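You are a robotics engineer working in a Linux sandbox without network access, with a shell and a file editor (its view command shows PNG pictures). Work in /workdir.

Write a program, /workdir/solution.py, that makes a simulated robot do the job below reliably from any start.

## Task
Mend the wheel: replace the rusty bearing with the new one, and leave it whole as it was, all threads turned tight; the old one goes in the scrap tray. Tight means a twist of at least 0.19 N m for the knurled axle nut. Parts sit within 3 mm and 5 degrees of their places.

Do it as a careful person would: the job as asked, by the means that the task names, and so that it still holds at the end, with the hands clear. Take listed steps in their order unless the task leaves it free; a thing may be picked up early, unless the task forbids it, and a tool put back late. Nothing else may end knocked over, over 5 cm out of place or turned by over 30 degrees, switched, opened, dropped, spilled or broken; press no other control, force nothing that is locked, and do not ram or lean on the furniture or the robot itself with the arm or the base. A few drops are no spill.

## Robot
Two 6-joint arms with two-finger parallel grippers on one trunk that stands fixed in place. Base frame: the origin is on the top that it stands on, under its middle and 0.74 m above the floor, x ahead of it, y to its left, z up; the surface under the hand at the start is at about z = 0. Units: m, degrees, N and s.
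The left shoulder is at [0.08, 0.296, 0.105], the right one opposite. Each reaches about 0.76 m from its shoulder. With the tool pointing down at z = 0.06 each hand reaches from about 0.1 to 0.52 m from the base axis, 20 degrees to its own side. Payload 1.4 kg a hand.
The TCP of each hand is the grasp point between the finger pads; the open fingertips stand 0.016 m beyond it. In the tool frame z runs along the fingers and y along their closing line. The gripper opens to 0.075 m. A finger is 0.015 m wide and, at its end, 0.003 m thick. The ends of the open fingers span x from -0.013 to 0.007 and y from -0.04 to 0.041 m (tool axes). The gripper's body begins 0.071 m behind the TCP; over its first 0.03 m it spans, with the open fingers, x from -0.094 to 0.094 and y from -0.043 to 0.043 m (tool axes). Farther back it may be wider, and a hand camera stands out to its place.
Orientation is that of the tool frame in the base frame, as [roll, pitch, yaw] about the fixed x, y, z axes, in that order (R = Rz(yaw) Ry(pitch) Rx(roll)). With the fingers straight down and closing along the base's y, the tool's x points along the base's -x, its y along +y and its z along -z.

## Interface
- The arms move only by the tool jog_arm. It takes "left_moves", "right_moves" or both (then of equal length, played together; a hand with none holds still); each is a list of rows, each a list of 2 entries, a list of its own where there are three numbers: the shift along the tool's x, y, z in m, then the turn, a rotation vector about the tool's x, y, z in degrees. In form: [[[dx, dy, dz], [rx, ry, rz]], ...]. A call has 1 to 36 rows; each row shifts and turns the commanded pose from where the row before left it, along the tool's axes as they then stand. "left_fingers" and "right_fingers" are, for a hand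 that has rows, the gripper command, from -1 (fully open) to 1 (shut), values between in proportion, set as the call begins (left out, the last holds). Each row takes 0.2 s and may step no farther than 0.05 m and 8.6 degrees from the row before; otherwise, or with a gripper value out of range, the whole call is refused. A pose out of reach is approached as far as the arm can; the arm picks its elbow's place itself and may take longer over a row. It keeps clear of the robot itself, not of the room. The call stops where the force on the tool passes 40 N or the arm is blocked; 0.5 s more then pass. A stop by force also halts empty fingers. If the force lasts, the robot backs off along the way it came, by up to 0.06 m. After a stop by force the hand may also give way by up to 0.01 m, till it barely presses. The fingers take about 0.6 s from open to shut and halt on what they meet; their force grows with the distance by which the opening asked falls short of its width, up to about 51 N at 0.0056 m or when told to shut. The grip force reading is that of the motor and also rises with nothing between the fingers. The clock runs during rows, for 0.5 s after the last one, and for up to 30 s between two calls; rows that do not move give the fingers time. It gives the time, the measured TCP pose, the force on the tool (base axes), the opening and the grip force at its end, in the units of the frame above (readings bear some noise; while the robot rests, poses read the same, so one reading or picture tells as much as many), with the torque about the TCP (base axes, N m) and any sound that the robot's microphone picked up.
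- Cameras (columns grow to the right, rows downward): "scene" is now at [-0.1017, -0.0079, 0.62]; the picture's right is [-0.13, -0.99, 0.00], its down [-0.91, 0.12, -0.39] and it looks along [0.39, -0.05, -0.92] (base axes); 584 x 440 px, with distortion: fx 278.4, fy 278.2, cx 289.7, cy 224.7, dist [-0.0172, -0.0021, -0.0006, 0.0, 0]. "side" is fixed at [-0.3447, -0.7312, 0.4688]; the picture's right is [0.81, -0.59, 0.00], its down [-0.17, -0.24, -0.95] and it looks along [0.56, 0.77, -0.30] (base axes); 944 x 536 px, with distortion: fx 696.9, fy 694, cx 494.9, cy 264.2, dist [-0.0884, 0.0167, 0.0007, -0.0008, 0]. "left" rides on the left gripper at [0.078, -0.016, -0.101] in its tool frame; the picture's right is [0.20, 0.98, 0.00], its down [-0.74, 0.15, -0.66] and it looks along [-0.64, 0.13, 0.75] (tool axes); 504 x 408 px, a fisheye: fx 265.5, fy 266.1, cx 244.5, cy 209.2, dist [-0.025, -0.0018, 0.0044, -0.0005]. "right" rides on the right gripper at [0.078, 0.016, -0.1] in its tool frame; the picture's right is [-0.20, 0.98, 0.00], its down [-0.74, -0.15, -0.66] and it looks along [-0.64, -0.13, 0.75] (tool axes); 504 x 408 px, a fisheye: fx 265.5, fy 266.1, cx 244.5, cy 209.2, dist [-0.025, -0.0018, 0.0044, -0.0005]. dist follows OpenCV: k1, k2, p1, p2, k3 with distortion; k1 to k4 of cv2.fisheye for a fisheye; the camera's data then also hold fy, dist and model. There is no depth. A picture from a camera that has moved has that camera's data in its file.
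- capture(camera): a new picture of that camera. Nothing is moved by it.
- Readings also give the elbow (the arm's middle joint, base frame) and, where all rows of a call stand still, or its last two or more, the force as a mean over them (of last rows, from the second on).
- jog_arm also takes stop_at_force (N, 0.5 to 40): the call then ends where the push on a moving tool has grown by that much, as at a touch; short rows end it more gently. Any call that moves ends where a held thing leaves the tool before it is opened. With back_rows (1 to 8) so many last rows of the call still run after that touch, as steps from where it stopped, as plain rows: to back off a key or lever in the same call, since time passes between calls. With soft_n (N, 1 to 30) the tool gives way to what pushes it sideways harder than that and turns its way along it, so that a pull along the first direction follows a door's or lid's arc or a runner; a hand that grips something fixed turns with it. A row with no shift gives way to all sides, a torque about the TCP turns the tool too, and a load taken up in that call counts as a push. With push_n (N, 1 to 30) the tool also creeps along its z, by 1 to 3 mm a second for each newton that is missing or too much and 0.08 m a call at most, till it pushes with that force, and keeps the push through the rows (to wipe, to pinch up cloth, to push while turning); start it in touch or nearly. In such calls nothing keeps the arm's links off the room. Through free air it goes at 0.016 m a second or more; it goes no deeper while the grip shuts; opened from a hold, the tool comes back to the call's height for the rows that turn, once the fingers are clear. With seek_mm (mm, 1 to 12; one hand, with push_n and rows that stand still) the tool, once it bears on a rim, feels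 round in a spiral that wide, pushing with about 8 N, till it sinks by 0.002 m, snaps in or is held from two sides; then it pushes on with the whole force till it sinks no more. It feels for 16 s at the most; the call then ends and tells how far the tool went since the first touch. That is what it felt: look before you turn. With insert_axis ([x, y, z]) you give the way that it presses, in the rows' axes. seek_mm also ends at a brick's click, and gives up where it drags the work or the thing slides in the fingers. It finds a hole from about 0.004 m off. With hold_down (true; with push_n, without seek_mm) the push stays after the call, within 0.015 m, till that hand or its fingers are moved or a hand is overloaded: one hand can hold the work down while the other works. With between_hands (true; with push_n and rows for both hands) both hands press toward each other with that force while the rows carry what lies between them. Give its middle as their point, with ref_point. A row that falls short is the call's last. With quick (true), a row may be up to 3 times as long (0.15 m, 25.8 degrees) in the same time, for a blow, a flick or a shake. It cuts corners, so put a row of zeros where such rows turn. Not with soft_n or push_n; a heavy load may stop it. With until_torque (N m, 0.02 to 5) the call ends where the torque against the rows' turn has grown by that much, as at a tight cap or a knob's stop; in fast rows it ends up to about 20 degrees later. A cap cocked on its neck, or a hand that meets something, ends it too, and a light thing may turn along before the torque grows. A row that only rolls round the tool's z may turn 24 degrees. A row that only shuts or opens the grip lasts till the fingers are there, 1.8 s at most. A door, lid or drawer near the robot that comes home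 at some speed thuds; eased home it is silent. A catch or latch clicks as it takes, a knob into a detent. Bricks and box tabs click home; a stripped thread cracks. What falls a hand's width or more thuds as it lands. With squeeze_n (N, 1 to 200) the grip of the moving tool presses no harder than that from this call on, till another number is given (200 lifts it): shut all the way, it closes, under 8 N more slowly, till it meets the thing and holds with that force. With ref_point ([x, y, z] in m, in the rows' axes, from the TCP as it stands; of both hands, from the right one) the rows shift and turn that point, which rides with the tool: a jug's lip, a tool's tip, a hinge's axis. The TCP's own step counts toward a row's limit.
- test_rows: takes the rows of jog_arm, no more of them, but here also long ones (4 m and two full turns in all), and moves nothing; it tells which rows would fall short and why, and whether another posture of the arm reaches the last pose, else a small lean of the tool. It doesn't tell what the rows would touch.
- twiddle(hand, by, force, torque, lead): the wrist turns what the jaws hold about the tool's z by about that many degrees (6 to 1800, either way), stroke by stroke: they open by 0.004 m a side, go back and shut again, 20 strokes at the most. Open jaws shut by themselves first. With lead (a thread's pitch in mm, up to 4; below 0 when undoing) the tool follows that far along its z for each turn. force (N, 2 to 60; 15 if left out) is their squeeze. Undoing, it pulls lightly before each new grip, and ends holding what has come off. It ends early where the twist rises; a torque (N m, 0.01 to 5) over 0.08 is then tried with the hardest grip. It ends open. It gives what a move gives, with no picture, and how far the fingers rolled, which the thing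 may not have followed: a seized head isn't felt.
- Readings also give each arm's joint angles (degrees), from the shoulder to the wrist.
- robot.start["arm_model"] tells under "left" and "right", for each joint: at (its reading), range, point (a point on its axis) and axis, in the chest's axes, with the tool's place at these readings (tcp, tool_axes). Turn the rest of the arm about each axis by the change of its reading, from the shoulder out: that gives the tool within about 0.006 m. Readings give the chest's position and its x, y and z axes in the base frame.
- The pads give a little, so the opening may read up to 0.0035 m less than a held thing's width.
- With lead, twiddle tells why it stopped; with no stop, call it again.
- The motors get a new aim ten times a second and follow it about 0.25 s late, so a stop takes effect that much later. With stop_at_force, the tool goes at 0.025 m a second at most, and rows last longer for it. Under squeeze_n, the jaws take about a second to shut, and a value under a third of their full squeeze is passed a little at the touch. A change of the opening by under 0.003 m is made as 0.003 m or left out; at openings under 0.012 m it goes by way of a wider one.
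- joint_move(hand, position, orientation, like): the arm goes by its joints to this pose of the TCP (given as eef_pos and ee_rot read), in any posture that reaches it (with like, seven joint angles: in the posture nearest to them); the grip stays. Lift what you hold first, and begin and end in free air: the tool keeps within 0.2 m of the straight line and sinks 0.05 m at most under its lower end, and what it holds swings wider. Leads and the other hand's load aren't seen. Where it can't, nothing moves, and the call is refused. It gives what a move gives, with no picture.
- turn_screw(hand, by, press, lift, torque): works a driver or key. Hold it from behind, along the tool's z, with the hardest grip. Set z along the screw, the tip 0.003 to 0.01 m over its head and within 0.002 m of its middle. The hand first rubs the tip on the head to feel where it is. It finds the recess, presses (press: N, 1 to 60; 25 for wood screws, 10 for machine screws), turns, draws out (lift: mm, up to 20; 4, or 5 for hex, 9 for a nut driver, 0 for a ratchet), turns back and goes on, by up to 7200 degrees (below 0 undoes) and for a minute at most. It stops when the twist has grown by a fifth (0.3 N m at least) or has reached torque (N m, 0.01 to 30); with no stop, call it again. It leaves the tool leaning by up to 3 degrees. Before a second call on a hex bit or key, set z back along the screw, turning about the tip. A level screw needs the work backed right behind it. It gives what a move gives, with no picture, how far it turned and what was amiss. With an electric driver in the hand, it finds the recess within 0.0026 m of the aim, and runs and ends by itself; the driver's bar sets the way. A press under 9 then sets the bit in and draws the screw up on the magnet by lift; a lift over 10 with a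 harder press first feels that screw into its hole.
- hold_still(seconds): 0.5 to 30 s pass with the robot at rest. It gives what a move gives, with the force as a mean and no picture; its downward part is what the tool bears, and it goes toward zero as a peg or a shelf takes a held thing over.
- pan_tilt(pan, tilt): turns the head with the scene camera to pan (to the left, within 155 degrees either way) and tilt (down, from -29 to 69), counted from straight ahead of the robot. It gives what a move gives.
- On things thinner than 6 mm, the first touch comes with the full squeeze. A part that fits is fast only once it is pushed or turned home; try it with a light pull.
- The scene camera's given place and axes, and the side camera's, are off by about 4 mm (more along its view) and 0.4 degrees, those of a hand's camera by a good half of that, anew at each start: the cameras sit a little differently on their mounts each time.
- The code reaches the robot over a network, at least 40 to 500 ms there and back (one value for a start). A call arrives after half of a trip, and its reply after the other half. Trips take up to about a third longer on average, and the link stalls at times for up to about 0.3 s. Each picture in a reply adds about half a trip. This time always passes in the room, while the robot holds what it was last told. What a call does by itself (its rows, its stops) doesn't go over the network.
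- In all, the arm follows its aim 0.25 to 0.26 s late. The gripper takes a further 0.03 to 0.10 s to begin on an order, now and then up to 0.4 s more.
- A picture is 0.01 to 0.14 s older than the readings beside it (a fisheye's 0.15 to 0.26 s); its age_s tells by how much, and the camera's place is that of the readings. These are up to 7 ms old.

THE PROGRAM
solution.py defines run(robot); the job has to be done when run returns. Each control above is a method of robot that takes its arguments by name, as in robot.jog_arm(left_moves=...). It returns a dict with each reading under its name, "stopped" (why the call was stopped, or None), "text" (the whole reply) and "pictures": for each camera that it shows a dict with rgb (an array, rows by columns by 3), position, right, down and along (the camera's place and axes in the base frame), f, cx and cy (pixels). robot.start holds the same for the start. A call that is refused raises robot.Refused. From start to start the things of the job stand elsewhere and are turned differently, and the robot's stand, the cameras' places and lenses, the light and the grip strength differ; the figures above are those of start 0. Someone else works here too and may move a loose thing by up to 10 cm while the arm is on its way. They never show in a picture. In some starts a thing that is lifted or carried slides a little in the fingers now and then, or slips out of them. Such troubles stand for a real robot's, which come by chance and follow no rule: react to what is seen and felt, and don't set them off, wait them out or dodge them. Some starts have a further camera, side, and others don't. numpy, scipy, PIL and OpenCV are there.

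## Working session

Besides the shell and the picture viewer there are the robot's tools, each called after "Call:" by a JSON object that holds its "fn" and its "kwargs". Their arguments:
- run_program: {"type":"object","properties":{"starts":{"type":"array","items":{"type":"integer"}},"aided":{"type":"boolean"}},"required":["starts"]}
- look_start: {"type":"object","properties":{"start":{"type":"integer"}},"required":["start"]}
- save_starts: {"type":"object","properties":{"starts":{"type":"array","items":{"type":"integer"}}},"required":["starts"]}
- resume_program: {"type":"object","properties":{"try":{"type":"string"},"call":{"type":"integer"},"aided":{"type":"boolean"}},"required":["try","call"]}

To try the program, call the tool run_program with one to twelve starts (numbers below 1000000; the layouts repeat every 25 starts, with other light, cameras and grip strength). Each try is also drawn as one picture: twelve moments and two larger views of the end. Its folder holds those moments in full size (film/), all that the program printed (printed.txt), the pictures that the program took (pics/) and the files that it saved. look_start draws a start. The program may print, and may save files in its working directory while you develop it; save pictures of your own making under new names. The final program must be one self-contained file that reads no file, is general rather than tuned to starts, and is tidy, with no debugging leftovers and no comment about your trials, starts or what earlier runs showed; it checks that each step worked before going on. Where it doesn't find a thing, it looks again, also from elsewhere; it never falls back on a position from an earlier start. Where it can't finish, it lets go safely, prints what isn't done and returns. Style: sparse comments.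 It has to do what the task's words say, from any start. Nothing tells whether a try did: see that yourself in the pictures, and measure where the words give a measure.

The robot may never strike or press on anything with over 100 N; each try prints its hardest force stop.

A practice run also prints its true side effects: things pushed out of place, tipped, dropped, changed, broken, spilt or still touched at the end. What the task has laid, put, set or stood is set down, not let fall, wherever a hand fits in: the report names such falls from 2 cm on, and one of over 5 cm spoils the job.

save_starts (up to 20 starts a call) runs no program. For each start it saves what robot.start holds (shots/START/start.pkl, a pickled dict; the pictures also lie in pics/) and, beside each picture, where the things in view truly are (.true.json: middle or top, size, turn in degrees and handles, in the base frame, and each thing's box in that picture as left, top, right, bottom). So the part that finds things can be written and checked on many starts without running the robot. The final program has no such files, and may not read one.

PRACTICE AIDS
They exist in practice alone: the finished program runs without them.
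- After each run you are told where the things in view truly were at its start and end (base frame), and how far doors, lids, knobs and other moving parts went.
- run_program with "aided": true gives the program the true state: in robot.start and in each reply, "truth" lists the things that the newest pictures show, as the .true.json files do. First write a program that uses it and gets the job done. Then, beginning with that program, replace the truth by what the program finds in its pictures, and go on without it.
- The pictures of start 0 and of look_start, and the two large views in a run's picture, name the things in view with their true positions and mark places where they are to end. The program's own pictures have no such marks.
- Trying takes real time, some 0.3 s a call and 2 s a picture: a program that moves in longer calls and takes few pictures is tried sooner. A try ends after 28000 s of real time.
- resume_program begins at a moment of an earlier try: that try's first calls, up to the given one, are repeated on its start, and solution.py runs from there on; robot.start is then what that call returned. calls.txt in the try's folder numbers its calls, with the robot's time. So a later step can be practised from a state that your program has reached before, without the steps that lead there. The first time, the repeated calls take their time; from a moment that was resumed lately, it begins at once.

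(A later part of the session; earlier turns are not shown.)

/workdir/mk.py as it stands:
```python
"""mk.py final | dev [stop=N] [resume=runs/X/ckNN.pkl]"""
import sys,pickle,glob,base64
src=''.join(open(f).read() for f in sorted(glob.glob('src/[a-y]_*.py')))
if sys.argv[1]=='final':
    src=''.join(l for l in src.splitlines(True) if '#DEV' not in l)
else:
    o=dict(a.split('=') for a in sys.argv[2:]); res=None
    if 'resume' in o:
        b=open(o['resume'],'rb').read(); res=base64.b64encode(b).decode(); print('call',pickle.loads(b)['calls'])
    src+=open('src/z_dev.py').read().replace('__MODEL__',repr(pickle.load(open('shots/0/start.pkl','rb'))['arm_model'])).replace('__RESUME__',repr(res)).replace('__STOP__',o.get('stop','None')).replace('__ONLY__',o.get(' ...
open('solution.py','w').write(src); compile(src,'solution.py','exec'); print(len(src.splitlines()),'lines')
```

```bash
cd /workdir; cat src/e_job.py
```

```text
# The job

CLEAR, HOVER = 0.16, 0.07
TILTS, TILT_PLAY = (-35, 45), 8
THREAD_TOP = 0.128
FOUND, SURE = 0.42, 0.5
DISH_RADIUS, DISH_HEIGHT = 0.041, 0.09
TIGHT, WRIST_FRICTION, FIRM = 0.19, 0.2, 0.6
POLE_LEAN = np.array([-0.31, 0, 0])


class Job:
    def __init__(self, robot):
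        self.robot = robot
        self.left, self.right = Arm(robot, 'left'), Arm(robot, 'right')
        self.stack = [RUSTY, WHEEL, OUTER, COLLAR, NUT, CAP]
        self.place = {}
        self.fallen = {}  # the axes of parts that do not simply stand on the table or sit on the axle
        self.axle = self.tray = self.leaflet = None
        self.examined = []
        self.tilt, self.posture, self.floor = {}, {}, {}
        self.stroke = 0

    def body(self, part):
        return part.lying(self.place[part], self.fallen.get(part, UP))

    def from_axle(self, p):
        return norm((p - self.axle)[:2])

    def forget(self, part):
        if part in self.stack:
            self.stack.remove(part)
        self.place.pop(part, None)
        self.fallen.pop(part, None)

    # Keeping clear

    def clearance(self, balls, skip=()):
        """The least distance of the balls from the things around; blocks are upright, rounded boxes."""
        blocks = [(0 * UP, 0, (0, 0), 0.055, 0.075)]
        blocks += [(arm.base, 0, (0, 0), 0.052, 0.16) for arm in (self.left, self.right)]
        if self.axle is not None:
            blocks += [(self.axle, 0, (0, 0), radius, top)
                       for shape, radius, top in ((STAND, 0.075, 0.008), (AXLE, 0.019, AXLE.height)) if shape not in skip]
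        if self.tray:
            middle, yaw = self.tray
            blocks += [(middle + TRAY_HALF[i % 2] * toward(yaw + 90 * i), yaw + 90 * i, (0, TRAY_HALF[1 - i % 2]), 0.005, TRAY_RIM)
                       for i in range(4)]
        P = balls[:, :3]
        pole = np.maximum(P[:, 2:] - 0.09, 0) * POLE_LEAN
        distances = [self.off_leaflet(P) - 0.012, norm(P * LEVEL - pole, axis=1) - 0.02]
        distances += [self.body(part).distance(P) for part in self.place if part not in skip]
        for middle, yaw, half, radius, top in blocks:
            beside = norm(np.maximum(np.abs((P - middle) @ np.c_[toward(yaw), toward(yaw + 90)]) - half, 0), axis=1) - radius
            above = P[:, 2] - top
            distances.append(np.hypot(np.maximum(beside, 0), np.maximum(above, 0)) + np.minimum(np.maximum(beside, above), 0))
        return (np.min(distances, axis=0) - balls[:, 3]).min()

    def room_at(self, foot, part):
        return self.clearance(np.r_[foot, part.shape.radius][None], [part])

    def off_leaflet(self, P):
        if not self.leaflet:
            return np.ones(len(P))
        edge, yaw = self.leaflet
        behind, along, z = (P - edge) @ toward(yaw), (P - edge) @ toward(yaw + 90), P[:, 2]
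        ahead = z * np.cos(LEAFLET_SLOPE) - behind * np.sin(LEAFLET_SLOPE)
        return np.max([ahead, np.abs(along) - LEAFLET_HALF, z - LEAFLET_TOP, behind - LEAFLET_DEPTH], axis=0)

    def over_table(self, arm, q):
        """Right of the tray and the right arm the table ends, and what stands there is not seen."""
        elbow, wrist = arm.chain.links(q)[2][2:4, 1]
        return min(elbow + 0.07, wrist) > min(self.right.base[1], self.tray[0][1]) - 0.03

    def way(self, arm, *stops):
        """Joint positions from where the arm is through these stops, and the room at each."""
        corners = np.array([arm.q, *stops])
        far = np.r_[0, np.cumsum(np.abs(np.diff(corners, axis=0)).max(1) + 1e-6)]
        path = np.array([np.interp(far[-1] * eased(np.degrees(far[-1]), 5.5), far, joint) for joint in corners.T]).T
        return list(path), [min(self.clearance(b), (b[:, 2] - b[:, 3]).min() - 0.02) for b in map(arm.balls, (arm.q, *path))]

    def route(self, arm, goal):
        """The first way to the goal that keeps well clear of everything, else the clearest."""
        if arm.chain.slack(goal) < -2:
            raise Trouble(f'the {arm.name} arm cannot reach that far')
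        a, b = arm.swung(arm.q), arm.swung(goal)
        detours = [[arm.perch(h, r) for h in headings]
                   for headings in ([(a + b) / 2], [a], [b], [a, b]) for r in (0.21, 0.17, 0.26)]
        detours += [[arm.gate(a)], [arm.gate(b)], [arm.perch(a, 0.17), arm.gate(a)]]
        narrow = []
        for detour in [[]] + detours:
            path, room = self.way(arm, *detour, goal)
            log('route', arm.name, arm.chain.forward(goal + arm.offset)[0] * 1000, 'vias', len(detour), 'room %.0f' % (min(room) * 1000))  #DEV
            if min(room) < min(0.022, room[0], room[-1]) - 0.003:
                if min(room) > min(0.003, room[0], room[-1]) - 0.003:
                    narrow.append((min(room), path))
            elif arm.passes(path):
                return path
        for _, path in sorted(narrow, key=lambda option: -option[0]):
            if arm.passes(path):
                return path
        raise Trouble(f'the {arm.name} arm finds no clear way')

    def go(self, arm, goal, **options):
        arm.drive(self.route(arm, goal), free=0.4, **options)

    def travel(self, arm, pose, **options):
        self.go(arm, arm.solve(pose), **options)

    def rest(self, arm):
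        self.go(arm, arm.perch(60 if arm is self.left else 0))

    def postures(self, arm, hold, foot, opening, lift, skip=(), yaws=range(-130, 131, 10)):
        """Orientations in which the hand can stand there and rise by lift, as (merit, room, R), the best first."""
        found = []
        for yaw in yaws:
            R = stand(hold, foot, tool(arm.heading(foot) + yaw, tilt_of(hold)))[1]
            joints = [arm.solve(stand(hold, foot + z * UP, R)) for z in (0, lift)]
            slack = min(map(arm.chain.slack, joints))
            hands = [arm.balls(q, opening) for q in joints] if slack > 2 else None
            if hands and (hands[0] @ [0, 0, 1, -1.15]).min() > -0.003:
                room = min(self.clearance(balls, skip) for balls in hands)
                found.append((min(room, 0.025) + 0.0004 * min(slack, 12) - 0.00002 * abs(yaw), room, R))
        return sorted(found, key=lambda option: -option[0])

    def best_posture(self, arm, hold, foot, *more):
        for _, _, R in self.postures(arm, hold, foot, *more):
            return R
        raise Trouble(f'the {arm.name} hand cannot get to {foot.round(2)}')

    def grips(self, arm, part):
        """The grips on a loose part that have room, the best first; some have it nearer to one finger. The last resort
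        is one fingertip on its top, which drags it into the open. Beside the stand, the fingertips stay above its plate.
        A tipped part is taken across its level diameter, else by its faces."""
        foot, axis, usual, options = self.place[part], self.fallen.get(part, UP), self.tilt[arm.name], []
        top, rim = part.shape.height + 0.002, WIDEST / 2 + part.shape.radius - 0.0035
        height = max(min(0.0155 - foot[2], top) * (self.from_axle(foot) < 0.125), part.grip)
        facing = {yaw: abs(axis @ toward(arm.heading(foot) + yaw + 90)) for yaw in range(-130, 131, 10)}
        across, faces = [yaw for yaw in facing if facing[yaw] < 0.2], [yaw for yaw in facing if facing[yaw] > 0.96]
        ways = [(usual + more, aside, height, part.opening, across) for more in (0, -6, 6) for aside in (0, -0.008, 0.008)]
        openings = [(part.opening, across)]
        if part in self.fallen:
            openings += [(part.width + 0.013, across), (part.shape.height + 0.028, faces)]
        elif part is not WHEEL:
            ways += [(tilt, aside, part.shape.height, WIDEST, across) for tilt in (-25, -15) for aside in (-rim, rim)]
        ways += [(tilt, 0, height, *opening) for tilt in np.linspace(*TILTS, 9) for opening in openings]
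        for tilt, aside, height, usual_opening, yaws in ways:
            hold = pinch(part, tilt, aside, height - part.grip)
            opening, drags = min(usual_opening + 2 * abs(aside), WIDEST), abs(aside) == rim
            for merit, room, R in self.postures(arm, hold, foot, opening, HOVER, [part, STAND], yaws):
                held = part.body(foot, R.T @ axis)
                cost = 0.0005 * abs(tilt_of(held) - usual) + abs(aside) + 0.04 * abs(held.axis[1]) + 0.01 * (opening < part.opening)
                worth = 4 * (room > 0.01) + (-1 if drags or room < 0.002 else 2 if self.askew(arm, held) else 4)
                helps = not drags or self.room_at(dragged(hold, foot, R), part) > self.room_at(foot, part) + 0.018
                if helps and room > (-0.004 if part in self.fallen else 0.002):
                    options.append((merit - cost, worth, hold, R, opening, room))
        return [option[1:] for option in sorted(options, key=lambda option: (-option[1], -option[0]))]

    def may_dip(self, arm, path, hold, foot, R, play=0.0):
        """Whether, at the end of that path, the robot lets the hand go down to the foot and up, with play to all sides."""
        shifts = [abs(z) * UP + play * toward(90 * i) for i, z in enumerate(np.linspace(HOVER, -HOVER, 15))]
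        joints = [arm.solve(stand(hold, foot + shift, R), path[-1]) for shift in shifts]
        return min(map(arm.chain.slack, joints)) >= 0 and arm.passes(path, joints)

    def approach(self, arm, part):
        """The best grip that the arm can get to, with some play if that can be had, and the way there."""
        foot, best = self.place[part], (-1, None)
        log('  approach', foot * 1000, np.degrees(arm.offset))  #DEV
        for worth, hold, R, opening, room in self.grips(arm, part):
            if best[0] >= worth + 5:
                break
            goal = arm.solve(stand(hold, foot + HOVER * UP, R))
            path, passing = self.way(arm, goal)
            if min(passing) < 0.012:
                folded = self.way(arm, arm.perch(arm.swung(goal), 0.17), goal)
                path, passing = max((path, passing), folded, key=lambda way: min(way[1]))
            worth += min(passing) > 0.012
            grade = 0  #DEV
            for play, points in ((0.004, 4), (0, 1)):
                if min(passing) > 0.002 and worth + points > best[0] and self.may_dip(arm, path, hold, foot, R, play):
                    best = worth + points, (hold, R, opening, room, path)
                    grade = worth + points  #DEV
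                    DEV['choice'] = 'tilt %.0f yaw %.0f aside %.0f room %.0f' % (tilt_of(hold), (np.degrees(np.arctan2(-R[0, 1], R[1, 1])) - arm.heading(foot) + 180) % 360 - 180, hold.foot[1] * 1000, room * 1000), 'passing %.0f grade %d' % (min(passing) * 1000, grade)  #DEV
            log('  try tilt %.0f yaw %.0f aside %.0f room %.0f' % (tilt_of(hold), (np.degrees(np.arctan2(-R[0, 1], R[1, 1])) - arm.heading(foot) + 180) % 360 - 180, hold.foot[1] * 1000, room * 1000), 'passing %.0f grade %d' % (min(passing) * 1000, grade), DEV.pop('rows', '') if not grade else '')  #DEV
        if best[1] is None:
            raise Beyond(f'the {arm.name} hand cannot get to the {part.name}')
        log('  chose', *DEV['choice'])  #DEV
        return best[1]

    def askew(self, arm, hold):
        return abs(tilt_of(hold) - self.tilt[arm.name]) > TILT_PLAY + 4 or abs(hold.axis[1]) > 0.5

    # Finding things

    def overview(self, pan=0):
        self.robot.pan_tilt(pan=pan, tilt=66)
        pic = self.robot.capture(camera='scene')['pictures']['scene']
        table = Plan(View(pic), 0.2 * toward(pan), 0.25, 0.01)
        return View(pic, balance(np.median(table.rgb[table.seen > 0], axis=0), WOOD))

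    def survey(self):
        for pan in (0, -30, 30):
            view = self.overview(pan)
            score, foot = Plan(view, 0.25 * toward(pan) + 0.09 * UP, 0.45, 0.002).rounds(WHEEL.shape, 1)[0]
            if score > 0.45 and self.axle is None:
                self.axle = foot
            self.see_tray(view, 0.25 * toward(pan), 0.55)
            if self.axle is not None and self.tray:
                break
        else:
            raise Trouble('the wheel and the scrap tray were not both found')
        self.place = {part: self.axle + part.seat * UP for part in self.stack}
        self.map_table(self.right, view)
        behind = Plan(view, np.array([self.axle[0] + 0.52, self.axle[1], 0]), 0.5, 0.005)
        score, middle, yaw = behind.oblong(STEEL, (0.015, LEAFLET_HALF), (0.03, 0, 0.03), range(-44, 45, 2))
        if score > 0.45:
            self.leaflet = middle - 0.015 * toward(yaw), yaw
        for foot in self.candidates(view, SPARE, self.axle, 0.5)[:1]:
            self.place[SPARE] = foot
        log('survey', self.axle * 1000, self.tray, self.leaflet, self.place.get(SPARE))  #DEV

    def map_table(self, arm, view):
        """Notes how far the table beside the arm is bare around each point."""
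        plan = Plan(view, arm.base + 0.15 * toward(60), 0.35, 0.004)
        colour = tint(cv2.blur(plan.rgb, (3, 3)))
        wood = np.median(colour[(plan.seen > 0) & (np.abs(colour - WOOD) < 0.2).all(-1)], axis=0)
        taken = cv2.morphologyEx(np.uint8((np.abs(colour - wood) > 0.075).any(-1) * plan.seen), cv2.MORPH_OPEN, np.ones((5, 5)))
        self.floor[arm.name] = plan.points, cv2.distanceTransform(1 - taken, cv2.DIST_L2, 5) * plan.step * plan.seen

    def see_tray(self, view, near, half):
        plan = Plan(view, near * LEVEL + 0.034 * UP, half, 0.004)
        score, middle, yaw = plan.oblong(GOLD, TRAY_HALF, (0.02,) * 3, range(0, 180, 6))
        log('  tray %.2f' % score, middle * 1000, yaw)  #DEV
        if score > 0.4:
            self.tray = middle, yaw
        return score > 0.4

    def in_tray(self, foot):
        middle, yaw = self.tray
        return (np.abs((foot - middle) @ np.c_[toward(yaw), toward(yaw + 90)]) < TRAY_HALF - 0.005).all()

    def candidates(self, view, part, near, half, level=0.0, tipped=False):
        """Places that look like the part and are not taken by something else. A tipped part may lie on another one."""
        plan = Plan(view, near * LEVEL + (level + 0.85 * part.shape.height) * UP, half, 0.002)
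        others = [foot * LEVEL for other, foot in self.place.items()
                  if other is not part and (not tipped or other is WHEEL or other.shape is part.shape)] + [self.axle]
        peaks = plan.rounds(part.shape, 5) + (plan.rounds(BEARING_ON_EDGE, 5) if tipped and part.shape is BEARING else [])
        return [foot + level * UP for score, foot in sorted(peaks, key=lambda peak: -peak[0])
                if score > 0.12 and norm(foot - others, axis=1).min() > 0.025 and self.off_leaflet(foot[None])[0] > 0]

    def assembly(self, without=None):
        shapes = [(part.shape, self.place[part][2]) for part in self.stack if part is not without]
        return Body([(AXLE, 0.0)] + shapes, self.axle)

    def surroundings(self, arm):
        return [Body([(STAND, 0.0)], self.axle)] + ([arm.held] if arm.part else [])

    def sight_axle(self, arm, wide=False):
        """Corrects the arm by what is on the axle."""
        view, seen = arm.look(), self.assembly()
< truncated lines 261-558 >
        arm.work_at('table')
        hold, opening = propped(part, arm.hold, -8), part.width + 0.014
        for _ in range(4):
            foot = self.tray[0] + TRAY_FLOOR * UP
            R = self.best_posture(arm, hold, foot, opening, 0.1)
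            self.travel(arm, stand(hold, foot + 0.1 * UP, R))
            if not self.see_tray(arm.look(), foot, 0.25):
                self.rest(arm)
                self.see_tray(self.overview(-20), foot, 0.5)
            elif norm((self.tray[0] - foot)[:2]) < 0.025:
                break
        else:
            raise Trouble('the scrap tray was not found')
        foot = self.tray[0] + TRAY_FLOOR * UP
        self.set_down(arm, hold, foot, R, opening)
        self.see_tray(arm.look(), foot, 0.25)
        if not self.sight_loose(arm, part, foot):
            self.search(arm, part, foot)

    def stir(self, arm, z, radius):
        """Moves the held part round in a small circle while it bears down."""
        p, R = self.at_axle(arm, arm.hold, z)
        ways = [toward(a) * min(1, a / 90, (540 - a) / 90) for a in range(30, 541, 30)]
        arm.follow([(p + radius * way, rotv(0.02 * np.cross(UP, way)) @ R) for way in ways])

    def feed(self, arm, end, short=0.0):
        """Lowers the held part along the axle, feeling round where it catches; it may stay that far short of the end."""
        z = arm.held.foot[2]
        while z > end:
            z = max(end, z - (0.011 if z > 0.1 or z < end + 0.02 else 0.02))
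            arm.move(self.at_axle(arm, arm.hold, z), step=0.005)
            log('  feed %.0f' % (z * 1000), (arm.held.foot - self.axle) * 1000, true_place(arm, arm.part))  #DEV
            for radius in (0.002, 0.004, 0.006):
                if arm.held.foot[2] > z + 0.0045:
                    self.stir(arm, max(z, arm.held.foot[2] - 0.006), radius)
                    arm.move(self.at_axle(arm, arm.hold, z), step=0.005)
                    log('  stirred', radius, (arm.held.foot - self.axle) * 1000, true_place(arm, arm.part))  #DEV
            if arm.held.foot[2] > max(z + 0.0045, end + short):
                raise Trouble(f'the {arm.part.name} catches on the axle')

    def put_on(self, arm, part):
        self.over_axle(arm)
        self.check_hold(arm)
        arm.move(self.at_axle(arm, arm.hold, AXLE.height + 0.011), step=0.005, free=0.4)
        if WHEEL in self.stack:
            self.sight_axle(arm)
        arm.settle(self.at_axle(arm, arm.hold, AXLE.height + 0.005), 0.0015, step=0.004, free=0.4)
        arm.heard = ''
        if part is NUT:
            self.screw_on(arm)
        elif part is CAP:
            self.feed(arm, part.seat + 0.001)
            self.press_home(arm)
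        else:
            self.feed(arm, part.seat, short=0.008)
            self.stir(arm, part.seat - 0.004, 0.002)
        arm.let_go(part.opening)
        self.stack.append(part)
        self.place[part] = self.axle + part.seat * UP
        hold = pinch(part, self.tilt[arm.name])
        if part is NUT:
            self.swing(arm, hold, 0, part.seat)
        arm.move(self.at_axle(arm, hold, part.seat + 0.03), step=0.01, opening=WIDEST)
        found = self.sight_on_axle(arm, part, (part.seat, part.seat + 0.008))
        arm.move(self.at_axle(arm, pinch(COLLAR, self.tilt[arm.name]), 0.17), step=0.012)
        if not found:
            self.search(arm, part, self.axle)

    def press_home(self, arm):
        for force in (12, 18, 24, 30):
            if 'snap' in arm.heard or 'click' in arm.heard:
                return
            arm.move(self.at_axle(arm, arm.hold, CAP.seat), push=force)
            log('  press', force, arm.heard, true_place(arm, CAP))  #DEV
        arm.move(self.at_axle(arm, arm.hold, CAP.seat))
        if self.lifts(arm, 0.005):
            raise Trouble('the cap does not snap on')

    # The nut

    def turn_of(self, arm):
        return np.degrees(logr(arm.pose[1] @ self.posture[arm.name].T)[2])

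    def swing(self, arm, hold, turn, z, pitch=0.0, **options):
        """Turns the hand about the axle to the angle turn, along a thread that starts at the height z."""
        start = self.turn_of(arm)
        turns = (turn - start) * eased(abs(turn - start), 15 if options.get('quick') else 7.5)
        return arm.follow([self.at_axle(arm, hold, z + pitch * a / 360, start + a) for a in turns], **options)

    def lifts(self, arm, height=0.008):
        """Whether the held part follows a light pull."""
        p, R = arm.pose
        arm.move((p + height * UP, R), step=0.004)
        log('  pull %.1f' % ((arm.pose[0][2] - p[2]) * 1000), 'twist %.2f' % arm.twist, true_place(arm, arm.part))  #DEV
        return arm.pose[0][2] - p[2] > 0.0025

    def regrip(self, arm, turn):
        hold = pinch(NUT, self.tilt[arm.name])
        arm.let_go(0.062)
        self.swing(arm, hold, turn, self.place[NUT][2], quick=True, free=0.25)
        if not self.close_on(arm, NUT):
            raise Trouble('the fingers missed the nut')

    def turn_nut(self, arm, turn, **options):
        start = self.turn_of(arm)
        finished = self.swing(arm, arm.hold, turn, self.place[NUT][2], PITCH, **options)
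        z = self.place[NUT][2] + PITCH * (self.turn_of(arm) - start) / 360
        self.place[NUT] = self.axle + np.clip(z, NUT.seat, THREAD_TOP) * UP
        log('  turned %.0f' % (self.turn_of(arm) - start), 'twist %.2f' % arm.twist, (arm.held.foot - self.axle) * 1000)  #DEV
        return finished

    def unscrew(self, arm):
        for _ in range(int(10 * 180 / self.stroke)):
            if self.lifts(arm):
                return self.swing(arm, arm.hold, 0, THREAD_TOP + 0.008)
            self.regrip(arm, -self.stroke)
            self.turn_nut(arm, self.stroke)
        arm.let_go(NUT.opening)
        raise Trouble('the nut does not come off')

    def screw_on(self, arm):
        hover, bearing_down = THREAD_TOP + 0.007, THREAD_TOP - 0.004
        self.feed(arm, hover)
        for attempt in range(4):
            self.swing(arm, arm.hold, self.stroke, hover)
            arm.move(self.at_axle(arm, arm.hold, bearing_down, self.stroke), step=0.004)
            log('  on thread', (arm.held.foot - self.axle) * 1000, true_place(arm, NUT))  #DEV
            self.swing(arm, arm.hold, -self.stroke, bearing_down - 0.002 * attempt, PITCH, until_torque=0.25)
            if not self.lifts(arm):
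                break
            self.swing(arm, arm.hold, 0, hover)
            self.check_hold(arm)
            self.sight_axle(arm)
        else:
            raise Trouble('the nut does not take the thread')
        self.stack.append(NUT)
        self.place[NUT] = self.axle + (THREAD_TOP - PITCH / 2) * UP
        enough = FIRM
        for _ in range(int(10 * 180 / self.stroke)):
            self.regrip(arm, self.stroke)
            if not self.turn_nut(arm, -self.stroke, until_torque=0.25) or arm.twist > 0.28:
                if self.tighten(arm) > enough:
                    return self.stack.remove(NUT)
                enough = max(enough - 0.06, TIGHT + WRIST_FRICTION)
        arm.let_go(NUT.opening)
        raise Trouble('the nut does not get tight')

    def tighten(self, arm):
        """Turns on by small steps until the nut stands firm; returns the greatest twist felt."""
        self.regrip(arm, 15)
        turn, most = self.turn_of(arm), 0.0
        for _ in range(22):
            turn = min(turn, self.turn_of(arm)) - 1.6
            arm.move(self.at_axle(arm, arm.hold, self.place[NUT][2], turn))
            log('  tighten %.1f twist %.2f' % (self.turn_of(arm), arm.twist), true_place(arm, NUT) if arm.twist > 0.5 else '')  #DEV
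            most = max(most, arm.twist)
            if most > FIRM:
                break
        return most

    # The steps

    def prepare(self):
        views = {}
        for arm in (self.left, self.right):
            views[arm] = [arm.hand_view(self.robot.start['pictures'][arm.name])] if arm.gap > 0.074 else []
            arm.anchor()
            p, R = arm.pose
            arm.move((p + 0.04 * unit(arm.base - p * LEVEL) + 0.02 * UP, R), opening=WIDEST)
            self.go(arm, arm.perch(0))
            views[arm].append(arm.glance())
        self.rest(self.left)
        self.survey()
        self.choose_postures()
        for arm in (self.right, self.left):
            self.travel(arm, self.highest(arm, 0.195))
            arm.check_camera(views[arm] + [arm.glance()])
            seen = self.sight_axle(arm, wide=True)
            self.travel(arm, self.highest(arm, 0.175))
            if not self.sight_axle(arm, wide=not seen):
                raise Trouble(f'the {arm.name} hand camera does not see the wheel')
            self.rest(arm)
        self.map_table(self.left, self.left.look())
        self.choose_postures()

    def highest(self, arm, z):
        hold = pinch(COLLAR, self.tilt[arm.name])
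        poses = [self.at_axle(arm, hold, z - 0.004 * i) for i in range(6)]
        return next((pose for pose in poses if arm.slack(pose) > 2), poses[-1])

    def choose_postures(self):
        """The left hand leans out just enough to lift the wheel off. The right one leans so that the axle
        passes between its body and its camera when it reaches down to the lower bearing."""
        arm, heading = self.left, self.left.heading(self.axle)
        tilts = [t for t in range(13, 37, 2) if arm.slack(stand(pinch(WHEEL, t), self.axle + CLEAR * UP, tool(heading, t))) > 4]
        if not tilts:
            raise Trouble('the wheel is out of reach')
        self.tilt = {'left': tilts[0], 'right': -25}
        self.posture['left'] = tool(heading, tilts[0])
        hold = pinch(NUT, tilts[0])
        self.stroke = next((a for a in range(95, 30, -5)
                            if arm.slack(*(self.at_axle(arm, hold, THREAD_TOP + 0.01, s * (a + 8)) for s in (-1, 1))) > 3), 30)
        self.posture['right'] = self.best_posture(self.right, pinch(RUSTY, -25), self.place[RUSTY], WIDEST, 0.145,
                                                  [AXLE, STAND, *self.stack], range(-130, -99, 5))
        log('postures', self.tilt, self.stroke)  #DEV

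    def done(self, part, put):
        """A part that has fallen beside the wheel may stay there until the wheel is out of the way."""
        place = self.place.get(part)
        if put == self.park and WHEEL in self.stack and part not in self.stack:
            return place is None or place[2] < 0.05
        if place is None or (part in self.stack) != (put == self.put_on):
            return False
        if put == self.put_on:
            return place[2] <= part.seat
        if put == self.scrap:
            return self.in_tray(place)
        return self.from_axle(place) > 0.2 and part not in self.fallen

    def shift(self, owner, part, put):
        """Takes the part from wherever it is and puts it, again and again until that is seen to have worked.
        What is beyond the owner's hand, the other hand brings over."""
        arm, near, beyond = owner, (self.axle + owner.base) / 2, 0
        must_feel = put == self.put_on and part in (NUT, CAP)
        for _ in range(10):
            try:
                arm.anchor()
                if not arm.part:
                    if part not in self.place:
                        self.search(arm, part, near)
                    if self.done(part, put) and not must_feel and arm is owner:
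                        return
                    near = self.place[part]
                    self.take(arm, part, put == self.put_on and arm is owner)
                if arm is not owner:
                    self.park(arm, part, owner)
                    self.rest(arm)
                    arm = owner
                    continue
                put(arm, part)
                if self.done(part, put):
                    return
            except (Trouble, self.robot.Refused) as trouble:
                print(f'{part.name}: {trouble}')
                if isinstance(trouble, Slipped):
                    near = arm.held.foot
                    arm.let_go(WIDEST)
                    self.forget(part)
                self.back_off(arm)
                if isinstance(trouble, Beyond):
                    self.rest(arm)
                    arm, beyond = self.left if arm is self.right else self.right, beyond + 1
                    if part in self.fallen:
                        self.forget(part)
                    if put == self.park and self.done(part, put):
                        return
                    if beyond == 2 and put == self.put_on and WHEEL in self.stack:
                        self.uncover(part)
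                    elif beyond == 4:
                        break
        raise Trouble(f'the {part.name} could not be put in its place')

    def uncover(self, part):
        """Takes the wheel off again to get at a part that may lie under it."""
        fitted = self.stack[self.stack.index(WHEEL):]
        for other in fitted[::-1] + [part]:
            self.shift(self.left, other, self.park)
        for other in fitted:
            self.shift(self.left, other, self.put_on)

    def back_off(self, arm):
        if arm.part in self.stack:
            arm.let_go(arm.part.opening)
        for retreat in (lambda: arm.rise(0.21 if arm.part is WHEEL else 0.19, step=0.008), lambda: self.rest(arm)):
            try:
                return retreat()
            except (Trouble, self.robot.Refused) as trouble:
                print(trouble)

    def steps(self):
        left, right, parts = self.left, self.right, [CAP, NUT, COLLAR, OUTER, WHEEL]
        steps = [('finding the parts', self.prepare)]
        steps += [(f'taking off the {part.name}', self.shift, left, part, self.park) for part in parts]
        steps += [(f'laying the {part.name} ready', self.shift, left, part, self.park) for part in parts[:-1]]
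        steps += [('making room', self.rest, left),
                  ('scrapping the rusty bearing', self.shift, right, RUSTY, self.scrap),
                  ('fitting the new bearing', self.shift, right, SPARE, self.put_on),
                  ('making room', self.rest, right)]
        steps += [(f'fitting the {part.name}', self.shift, left, part, self.put_on) for part in parts[::-1]]
        return steps + [('clearing the hands', self.rest, left)]

    def give_up(self):
        for arm in (self.left, self.right):
            try:
                if arm.part:
                    (self.scrap if arm.part is RUSTY else self.park)(arm, arm.part)
                self.rest(arm)
            except (Trouble, self.robot.Refused) as trouble:
                print(trouble)


def run(robot):
    job = Job(robot)
    steps = job.steps()
    for i, (name, action, *arguments) in enumerate(steps):
        if skip_step(job, i, name): continue  #DEV
        try:
            action(*arguments)
        except (Trouble, robot.Refused) as trouble:
            print(f'Stopped: {trouble}. Not done: {", ".join(step[0] for step in steps[i:])}.')
            return job.give_up()
    print('The wheel is mended.')
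```

```bash
cd /workdir; sed -n 258,562p src/e_job.py
```

```text
    def sight_axle(self, arm, wide=False):
        """Corrects the arm by what is on the axle."""
        view, seen = arm.look(), self.assembly()
        if wide:
            seen.foot = Plan(view, self.axle + 0.09 * UP, 0.16, 0.002).rounds(WHEEL.shape, 1)[0][1]
        quality = track(view, seen, self.surroundings(arm), reaches=(24, 12, 6, 3, 2, 2)[0 if wide else 1:], lean=6)
        log_fit('axle', quality, seen, self.assembly())  #DEV
        if quality > FOUND:
            arm.learn(seen, self.assembly())
        return quality > FOUND

    def sight_on_axle(self, arm, part, heights):
        """Looks for the part at about these heights on the axle; notes where it is."""
        view, below = arm.look(), self.assembly(without=part)
        for z in (z for z in heights if z >= part.seat):
            seen, base = part.body(self.axle + z * UP), self.assembly(without=part)
            if WHEEL in self.stack and part is not WHEEL and track(view, base, [seen]) > FOUND:
                log_fit('base', 1, base, below)  #DEV
                seen = part.body(base.at(z), base.axis)
            else:
                base = below
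            quality = track(view, seen, [base, *self.surroundings(arm)], loose=0.004, lean=2)
            foot = frame(base.axis).T @ (seen.centre - base.foot) - seen.middle * UP
            log('  on axle', part.name, 'q=%.2f' % quality, foot * 1000, 'seat', part.seat * 1000, 'lean %.1f' % seen.lean)  #DEV
            if quality > FOUND and norm(foot[:2]) < 0.007:
                if abs(foot[2] - part.seat) < (0.0025 if base is not below else 0.004):
                    foot = part.seat * UP
                self.place[part] = self.axle + max(foot[2], part.seat) * UP
                if part not in self.stack:
                    self.stack.append(part)
                return True
        return False

    def sight_loose(self, arm, part, near):
        """Looks for the part on the table; notes where it is, and corrects the arm's height and lean by it."""
        if part in self.fallen:
            return self.sight_fallen(arm, part)
        view = arm.look()
        for foot in sorted(self.candidates(view, part, near, 0.22)[:3], key=lambda foot: norm(foot - near) > 0.03):
            level = TRAY_FLOOR * self.in_tray(foot)
            seen = part.body(foot + level * UP)
            quality = track(view, seen, lean=3)
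            log_fit(part.name, quality, seen, part.body(near))  #DEV
            if quality > FOUND and abs(seen.foot[2]) < 0.025 and seen.lean < 12:
                seen = arm.learn(seen, part.body(seen.centre * LEVEL + level * UP), play=0.1)
                self.place[part] = seen.centre * LEVEL + level * UP
                return True
        return False

    def sight_fallen(self, arm, part):
        """Beside the axle, the things on it show where the hand is; then the part need not be seen well."""
        seen = self.body(part)
        placed = self.from_axle(seen.foot) < 0.12 and WHEEL in self.stack and self.sight_axle(arm)
        quality = track(arm.look(), seen, [self.assembly()], (20, 10, 5, 3, 2, 2)[2 * placed:], 0.003 if placed else 0.01, 5, True)
        log_fit(part.name + ' fallen %d' % placed, quality, seen, self.body(part))  #DEV
        if quality > FOUND:
            self.place[part], self.fallen[part] = part.place_of(seen), seen.axis
        return placed or quality > FOUND

    def look_at(self, arm, target, side, distances):
        """A picture of the target, from that many degrees to the side; None if the hand cannot get there."""
        for distance, tilt in ((d, t) for d in distances for t in (10, 30, -15, 45)):
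            R = tool(arm.heading(target) + side, tilt)
            p = target - distance * R[:, 2]
            q = arm.solve((p, R))
            if arm.chain.slack(q) > 2 and self.over_table(arm, q) and self.clearance(arm.balls(q)) > 0.025:
                try:
                    path = self.route(arm, q)
                except Trouble:
                    continue
                arm.drive(path, free=0.4)
                if self.from_axle(target) < 0.12 and WHEEL in self.stack:
                    self.sight_axle(arm)
                return arm.look()
        return None

    def lies(self, view, part, target, half):
        """The ways in which the part may lie around the target, on the table or on the wheel, the best first."""
        others, fits = [self.assembly()], []
        axes = [UP, -UP] + [leaning(lean, a) for lean in (35, 65, 95, 130) for a in range(0, 360, 40)]
        if target[2] > 0.06 and part in (CAP, COLLAR):
            for a in range(0, 360, 15):
                axes = [leaning(lean, a) for lean in (-120, -90, -60, 60, 90, 120)] + [toward(a + 90), toward(a - 90)]
                middle = self.axle + DISH_RADIUS * toward(a) + DISH_HEIGHT * UP
                fits += tumble(view, part, middle, axes, others, reaches=(8, 4, 2, 2), loose=0.002, lean=8)
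        else:
            for foot in self.candidates(view, part, target, half, 0.085 * (target[2] > 0.06), True)[:4]:
                fits += tumble(view, part, foot + 0.012 * UP, axes, others, reaches=(16, 8, 4, 3, 2, 2), loose=0.02, lean=20)
        return sorted([(quality, seen) for quality, seen in fits if quality > FOUND and self.credible(view, part, seen)],
                      key=lambda fit: -fit[0])

    def credible(self, view, part, seen):
        """Whether the part could lie there and be seen, or only something else that looks like it."""
        middle = seen.at(part.shape.height / 2)
        sight, rim = np.c_[np.linspace(view.eye, middle, 30), np.zeros(30)], circle(middle, seen.axis, part.shape.radius)
        return (-0.02 < middle[2] < 0.13 and min(norm(middle - arm.base) for arm in (self.left, self.right)) < 0.6
                and self.clearance(sight, [part]) > -0.013
                and self.assembly().distance(rim).min() > -0.004 and self.off_leaflet(rim).min() > -0.01)

    def confirm(self, view, part, quality, guess):
        """Tries a guess on another picture; returns a score and the better fit. In the open, nothing rests at a slant."""
        seen = part.body(guess.foot, guess.axis)
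        again = track(view, seen, [self.assembly()], (12, 6, 3, 2, 2), 0.005, 5, True)
        rests = 0.04 if (seen.lean + 12) % 90 < 24 else -0.06 * (self.room_at(seen.centre, part) > 0.01)
        score = (quality + again) / 2 - 0.5 * norm(seen.axis - guess.axis) + rests
        if score > 0.4: log('   lie %.2f %.2f score %.2f lean %.0f to %.0f' % (quality, again, score, seen.lean, heading_of(seen.axis)), seen.at(part.shape.height / 2) * 1000)  #DEV
        return score * (again > 0.33), seen

    def examine(self, arm, part, target):
        """Finds how the part lies near the target. One picture leaves open which way it leans, so two must agree."""
        looks, promising = [], target[2] > 0.06
        log('  examine', target * 1000, true_place(arm, part))  #DEV
        for side in (-25, 25, 70, -70, 110, -110):
            view = self.look_at(arm, target, side, (0.1, 0.14, 0.2, 0.28))
            if not view:
                continue
            looks.append((view, self.lies(view, part, target, 0.08)[:8]))
            log('   look', side, ['%.2f' % quality for quality, _ in looks[-1][1][:2]], 'pic', DEV['pics'])  #DEV
            promising |= any(quality > 0.55 for quality, _ in looks[-1][1])
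            fits = [self.confirm(other, part, *guess) for (_, guesses), (other, _) in permutations(looks, 2) for guess in guesses]
            score, seen = max(fits, key=lambda fit: fit[0], default=(0, None))
            if score > SURE:
                stands = seen.lean < 12 and seen.foot[2] < 0.025 and self.from_axle(seen.foot) > 0.09
                if not (stands and self.sight_loose(arm, part, seen.foot * LEVEL)):
                    self.place[part], self.fallen[part] = part.place_of(seen), seen.axis
                log('  found', self.place[part] * 1000, self.fallen.get(part))  #DEV
                return True
            if len(looks) == (4 if promising else 2):
                break
        return False

    def search(self, arm, part, near):
        """Looks for a part that is not where it was thought to be: on the axle, on the wheel, then ever farther off."""
        self.forget(part)
        if self.from_axle(near) < 0.09 and part.seat >= max([0] + [other.seat for other in self.stack]):
            self.over_axle(arm)
            if self.sight_on_axle(arm, part, (part.seat, part.seat + 0.008, 0.112, THREAD_TOP)):
                return
        arm.work_at('table')
        if self.from_axle(near) < 0.15 and WHEEL in self.stack and self.examine(arm, part, self.axle + DISH_HEIGHT * UP):
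            return
        near = near * LEVEL
        spots = [arm.base + radius * toward(a) for radius in (0.22, 0.48) for a in range(-105, 106, 42)]
        for spot in sorted([near, self.axle] + spots, key=lambda spot: norm(spot - near)):
            view = self.look_at(arm, spot, 0, (0.17, 0.25, 0.35))
            log('  sweep', spot * 1000, view is not None)  #DEV
            glimpses = [seen.centre for quality, seen in self.lies(view, part, spot, 0.25) if quality > SURE] if view else []
            for glimpse in sorted(glimpses, key=lambda p: norm(p - near)):
                if all(norm(glimpse - p) > 0.04 for p in self.examined):
                    self.examined.append(glimpse)
                    if self.examine(arm, part, glimpse):
                        return
        self.examined.clear()
        raise Beyond(f'the {arm.name} hand camera does not find the {part.name}')

    def parking_spot(self, arm, hold, owner):
        """The nearest bare piece of table on the owner's side that leaves room for the part and the hands."""
        part, (points, bare) = arm.part, self.floor[owner.name]
        holds = {owner: pinch(part, self.tilt[owner.name]), arm: hold}
        best = -np.inf, None
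        for heading in [*range(20, 116, 5), *range(15, -61, -5)] if owner is self.left else range(60, -16, -5):
            for radius in (0.24, 0.27, 0.3, 0.21, 0.33, 0.36):
                foot = owner.base + radius * toward(heading)
                joints = {a: a.solve(stand(h, foot, tool(a.heading(foot), tilt_of(h)))) for a, h in holds.items()}
                if min(a.chain.slack(q) for a, q in joints.items()) < 5:
                    continue
                hands = np.vstack([a.balls(q, part.opening) for a, q in joints.items()])
                room = min(self.clearance(hands) - 0.025, self.room_at(foot, part) - 0.04)
                margin = bare.flat[norm(points - foot, axis=-1).argmin()] - part.shape.radius - 0.045
                score = min(room, 0) + 0.5 * min(margin, 0)
                if score >= 0:
                    return foot
                best = max(best, (score, foot), key=lambda option: option[0])
        if best[1] is None:
            raise Trouble(f'there is no room to set the {part.name} down')
        return best[1]

    # Taking and putting

    def at_axle(self, arm, hold, z, turn=0.0):
        return stand(hold, self.axle + z * UP, rotv(np.radians(turn) * UP) @ self.posture[arm.name])

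    def over_axle(self, arm, **options):
        arm.work_at('axle')
        tips = max([AXLE.height] + [self.place[part][2] + part.shape.height for part in self.stack]) + 0.02
        hold, z = (arm.hold, CLEAR) if arm.part else (pinch(COLLAR, self.tilt[arm.name]), tips)
        self.travel(arm, self.at_axle(arm, hold, z), **options)

    def close_on(self, arm, part):
        """Shuts the fingers on the part; a wrong width shows that they missed it."""
        arm.fingers(0)
        self.examined.clear()
        log('  grip', part.name, 'gap %.1f' % (arm.gap * 1000), arm.reply[arm.name + '_grasp_force'], true_place(arm, part))  #DEV
        if arm.gap < 0.008 or (abs(arm.gap - part.width) > 0.004 and part not in self.fallen):
            arm.fingers(part.opening)
            return False
        hold = self.body(part).within(*arm.pose)
        axis = unit(hold.axis * [1, 0, 1])
        arm.part, arm.width, arm.unsure = part, arm.gap, part in self.fallen
        arm.hold = part.body(hold.at(part.grip) * [1, 0, 1] - part.grip * axis, axis)
        return True

    def check_hold(self, arm):
        """Looks whether the part has shifted in the fingers."""
        seen = arm.held
        quality = track(arm.look(), seen, reaches=(12, 6, 3, 2, 2), loose=0.004, lean=4)
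        log_fit('hold', quality, seen.within(*arm.pose), arm.hold)  #DEV
        if quality > FOUND:
            sure = 1 / (1 + np.degrees(np.sqrt(seen.spread[3, 3] + seen.spread[4, 4])) ** 2 / 4)
            seen = seen.within(*arm.pose)
            turned = np.degrees(norm(seen.axis - arm.hold.axis))
            axis = unit((arm.hold.axis + (1 if turned > 6 else sure) * (seen.axis - arm.hold.axis)) * [1, 0, 1])
            arm.hold = arm.part.body(seen.centre - seen.middle * axis, axis)

    def take_off(self, arm, part):
        hold = pinch(part, self.tilt[arm.name])
        self.over_axle(arm, opening=WIDEST)
        if not self.sight_axle(arm) or not self.sight_on_axle(arm, part, (self.place[part][2], THREAD_TOP, 0.112)):
            return self.search(arm, part, self.axle)
        z = self.place[part][2]
        arm.move(self.at_axle(arm, hold, z + 0.022), step=0.012, free=0.4)
        self.sight_axle(arm)
        for higher in (0, 0.003, -0.003):
            arm.settle(self.at_axle(arm, hold, z + higher), 0.003, step=0.006, opening=part.opening)
            if self.close_on(arm, part):
                break
        else:
            raise Trouble(f'the fingers missed the {part.name}')
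        if part is NUT:
            self.unscrew(arm)
        arm.load = part.weight
        self.forget(part)
        arm.move(self.at_axle(arm, arm.hold, CLEAR), step=0.008)
        if arm.held.foot[2] < AXLE.height + 0.003:
            raise Trouble(f'the {part.name} is stuck on the axle')

    def pick_up(self, arm, part):
        arm.work_at('table')
        was = self.place[part]
        self.go(arm, arm.gate(arm.heading(was)), opening=WIDEST)
        hold, R, opening, room, path = self.approach(arm, part)
        arm.drive(path, free=0.4)
        if not self.sight_loose(arm, part, was):
            return self.search(arm, part, was)
        moved, was = norm(self.place[part] - was), self.place[part]
        if moved > np.clip(room - 0.01, 0.008, 0.025) or (moved > 0.002 and not self.may_dip(arm, [arm.q], hold, was, R)):
            return
        arm.move(stand(hold, was + 0.028 * UP, R), free=0.4)
        if not self.sight_loose(arm, part, was) or norm(self.place[part] - was) > 0.012:
            return arm.move(stand(hold, was + HOVER * UP, R))
        arm.settle(stand(hold, self.place[part], R), 0.003, step=0.007, opening=opening)
        if abs(hold.foot[1]) > part.shape.radius:
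            arm.fingers(0.015)
            self.place[part] = dragged(hold, self.place[part], R)
            log('  dragged', true_place(arm, part), arm.reply[arm.name + '_contact_force'])  #DEV
        elif self.close_on(arm, part):
            arm.load = part.weight
            self.forget(part)
        arm.move(stand(hold, was + HOVER * UP, R), step=0.008)
        if part in self.fallen:
            self.search(arm, part, was)

    def take(self, arm, part, regrip):
        """A fallen part, and with regrip one that sits askew in the fingers, is set down and taken anew."""
        for _ in range(10):
            (self.take_off if part in self.stack else self.pick_up)(arm, part)
            if arm.part:
                self.check_hold(arm)
                if not (regrip and (arm.unsure or self.askew(arm, arm.hold))):
                    return
                self.park(arm, part)
        raise Trouble(f'the {part.name} could not be picked up')

    def set_down(self, arm, hold, foot, R, opening):
        arm.move(stand(hold, foot + 0.014 * UP, R), step=0.012, free=0.4)
        for depth in (0.004, 0.009, 0.014, 0.019, 0.024):
            pose = stand(hold, foot - depth * UP, R)
            arm.move(pose, step=0.004)
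            if arm.pose[0][2] - pose[0][2] > 0.004:
                break
        log('  set down', arm.held.foot * 1000, 'depth', depth, true_place(arm, arm.part))  #DEV
        self.place[arm.part] = arm.held.centre * LEVEL + foot[2] * UP
        arm.let_go(opening)
        arm.rise(0.11)

    def park(self, arm, part, owner=None):
        """Sets the part down as upright as the hand can; one that is upside down first comes to stand on edge."""
        arm.work_at('table')
        hold = propped(part, arm.hold, np.clip(tilt_of(arm.hold), *TILTS))
        foot = self.parking_spot(arm, hold, owner or arm)
        R = tool(arm.heading(foot), tilt_of(hold))
        self.travel(arm, stand(hold, foot + 0.06 * UP, R))
        self.check_hold(arm)
        hold = propped(part, arm.hold, np.clip(tilt_of(arm.hold), *TILTS))
        upright = hold.axis @ arm.hold.axis > 0.9 and not arm.unsure
        self.set_down(arm, hold, foot, R, min(part.opening - part.width + arm.width, WIDEST))
        if not (self.sight_loose(arm, part, self.place[part]) if upright else self.examine(arm, part, foot)):
            self.search(arm, part, foot)

    def scrap(self, arm, part):
        """The hand comes down steeply between the tray's walls, so the bearing touches down on its edge."""
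        arm.work_at('table')
        hold, opening = propped(part, arm.hold, -8), part.width + 0.014
        for _ in range(4):
            foot = self.tray[0] + TRAY_FLOOR * UP
```

```bash
cd /workdir; python3 mk.py dev resume=runs/054_start138/ck15.pkl lost=outer,174,-47 stop=16; cat src/z_dev.py; cat sm.sh
```

```text
call 473
1805 lines


import pickle, time, base64
np.set_printoptions(precision=1, suppress=True, linewidth=220)
DEV = dict(calls=0, pics=0, clock=0.0, truth=[], t0=time.time(), resume=__RESUME__, model=__MODEL__, stop=__STOP__, only=__ONLY__, undo=__UNDO__, lost=__LOST__)
TRACKS, DRIVES = [], []
NAMES = {'rusty bearing': 'rusty', 'new bearing': 'bearing', 'outer bearing': 'bearing', 'wheel': 'sack truck wheel', 'collar': 'spacer', 'nut': 'knurled', 'cap': 'hub cap'}
PARTS = {p.name: p for p in (RUSTY, SPARE, WHEEL, OUTER, COLLAR, NUT, CAP)}
SHAPES = {id(p.shape): p.name for p in PARTS.values()}
SHAPES.update({id(AXLE): 'axle', id(STAND): 'stand'})


def log(*a):
    print('%4.0f' % DEV['clock'], *a)


def log_fit(tag, q, seen, known):
    log('  fit', tag, 'q=%.2f' % q, (seen.centre - known.centre) * 1000, np.degrees((seen.axis - known.axis)[:2]), 'pic', DEV['pics'])


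def note(arm, reply):
    extra = [l for l in reply['text'].split('\n') if not l.startswith(('left_', 'right_', 'chest', 'head', 'clock')) and 'allow a turn' not in l and 'stops so far' not in l and l.strip()]
    if extra: log('  !!', *extra, 'gap %.1f' % (arm.gap * 1000))
    if arm.part and abs(arm.gap - DEV.get('gap', 0)) > 0.0005 and DEV.get('part') is arm.part: log('  gap change %.1f -> %.1f' % (DEV['gap'] * 1000, arm.gap * 1000), reply[arm.name + '_grasp_force'])
    DEV['gap'], DEV['part'] = arm.gap, arm.part


def true_place(arm, part):
    if not DEV['truth']: return ''
    arm.robot.capture(camera=arm.name)
    T = [t for t in DEV['truth'] if t['name'].startswith(NAMES[part.name]) and 'centre' in t]
    if not T: return 'TRUE ?'
    t = min(T, key=lambda t: norm(np.array(t['centre']) - arm.pose[0]))
    return 'TRUE %s t%s y%.0f' % (((np.array(t['centre']) - part.shape.height / 2 * UP) * 1000).round().astype(int), t['tilt'], t['yaw'])


def pack(b):
    return [(SHAPES[id(s)], z) for s, z in b.shapes], b.foot.copy(), b.axis.copy()


def trace(view, body, others, reaches, loose, lean):
    if TRACKS and TRACKS[-1]['pic'] == DEV['pics'] and lean in (20, 8): return TRACKS.pop()
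    return dict(pic=DEV['pics'], eye=view.eye, R=view.R, hidden=np.packbits(view.hidden), gain=DEV.get('gain'), body=pack(body), others=[pack(o) for o in others], args=(reaches, loose, lean), truth=DEV['truth'])


class Spy:
    def __init__(self, robot):
        self.robot, self.Refused = robot, robot.Refused
        self.start = dict(robot.start)
        self.start.setdefault('arm_model', DEV['model'])

    def __getattr__(self, name):
        def call(**k):
            r = getattr(self.robot, name)(**k)
            DEV['calls'] += 1; DEV['pics'] += len(r.get('pictures') or {}); DEV['clock'] = r.get('clock', DEV['clock'])
            if name == 'test_rows': DEV['rows'] = '%d rows ' % len([*k.values()][0]) + r['text'].split(' (')[-1][:75]
            if r.get('pictures') and 'truth' in r: DEV['truth'] = r['truth']
            if name == 'capture' and k['camera'] in ('left', 'right'): DEV['gain'] = getattr(DEV['job'], k['camera']).gain
            return r
        return call


def dump():
    import zlib
    pickle.dump(DRIVES, open('drives.pkl', 'wb'))
    open('tracks.pkl', 'wb').write(zlib.compress(pickle.dumps(TRACKS)))


_go = Job.go


def go(job, arm, goal, **options):
    if not (arm.part and DEV.get('armed')): return _go(job, arm, goal, **options)
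    DEV['armed'], part = False, arm.part
    rng = np.random.default_rng(int(DEV['clock'] * 1000))
    path = job.route(arm, goal)
    n = int(rng.integers(2, len(path)))
    arm.drive(path[:n])
    arm.part = None; arm.fingers(0.075); arm.fingers(0.075); arm.part = part
    arm.robot.capture(camera='scene')
    T = [t for t in DEV['truth'] if t['name'].startswith(NAMES[part.name]) and 'centre' in t]
    log('DROP', part.name, 'from', arm.held.foot * 1000, 'to', [((np.array(t['centre']) * 1000).round(), t['tilt']) for t in T], 'axle', job.axle[1].round(2), 'pic', DEV['pics'])
    raise Slipped('test drop')


Job.go = go


def skip_step(job, i, name):
    DEV['job'] = job
    keys = ('offset', 'spread', 'site', 'sites', 'friction', 'gain', 'camera_shift', 'aim', 'lead', 'learnt_at')
    if DEV['resume']:
        s = pickle.loads(base64.b64decode(DEV['resume']))
        if i < s['step']: return True
        DEV['resume'] = None; DEV['calls'] = s['calls']
        for arm in (job.left, job.right): arm.__dict__.update(s[arm.name])
        job.__dict__.update(s['job']); job.stack = [PARTS[n] for n in s['stack']]; job.place = {PARTS[n]: f for n, f in s['place'].items()}
        if DEV['lost']:
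            name, *near = DEV['lost'].split(','); part = [p for n, p in PARTS.items() if n.startswith(name)][0]; job.forget(part)
            def search(arm, part, _):
                del job.search; job.search(arm, part, np.array([*map(float, near), 0]) / 1000)
            job.search = search
        for n, (centre, bare) in s['floor'].items(): job.floor[n] = centre + level_grid(0.35, 0.004), bare / 1000
    if DEV['only'] and i > 0:
        if i == 1:
            job.done = lambda *a: False
            job.put_on = lambda arm, part: (job.over_axle(arm), job.check_hold(arm), log('HOLDING', true_place(arm, part)), setattr(job, 'done', lambda *a: True))
            job.shift(job.right, SPARE, job.put_on)
        return True
    DEV['armed'] = i in DEV['undo']
    if DEV['stop'] is not None and i >= DEV['stop']: return True
    s = dict(step=i, calls=DEV['calls'], stack=[p.name for p in job.stack], place={p.name: f for p, f in job.place.items()},
             job={k: v for k, v in job.__dict__.items() if k not in ('robot', 'left', 'right', 'stack', 'place', 'floor', 'fallen', 'search')},
             floor={n: (f[0].mean((0, 1)), np.uint8(np.minimum(f[1] * 1000, 255))) for n, f in job.floor.items()})
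    for arm in (job.left, job.right): s[arm.name] = {k: arm.__dict__[k] for k in keys}
    pickle.dump(s, open('ck%02d.pkl' % i, 'wb')); dump()
    log('=== step', i, name, 'call', DEV['calls'], 'real %.0f' % (time.time() - DEV['t0']))
    return False


_run = run


def run(robot):
    import sys, io, traceback
    out, sys.stdout = sys.stdout, io.StringIO()
    try:
        _run(Spy(robot))
    except Exception:
        print(traceback.format_exc())
    finally:
        text, sys.stdout = sys.stdout.getvalue(), out
        dump(); open('log.txt', 'w').write(text)
        print('\n'.join(l[:100] for l in text.splitlines() if not l[:4].strip().isdigit())[-400:])
r=$1; shift
for s in "$@"; do echo "== $s"; grep -v "  try\|route\|  fit \|camera\|postures\|  tray\|survey\|settle\|  lie\|turned\|pull\|feed\|tighten\|approach\|set down\|gap change\|=== step [06789] \|=== step 1[03]" runs/${r}_start$s/log.txt | cut -c1-${W:-130} | head -${N:-60}; done
```

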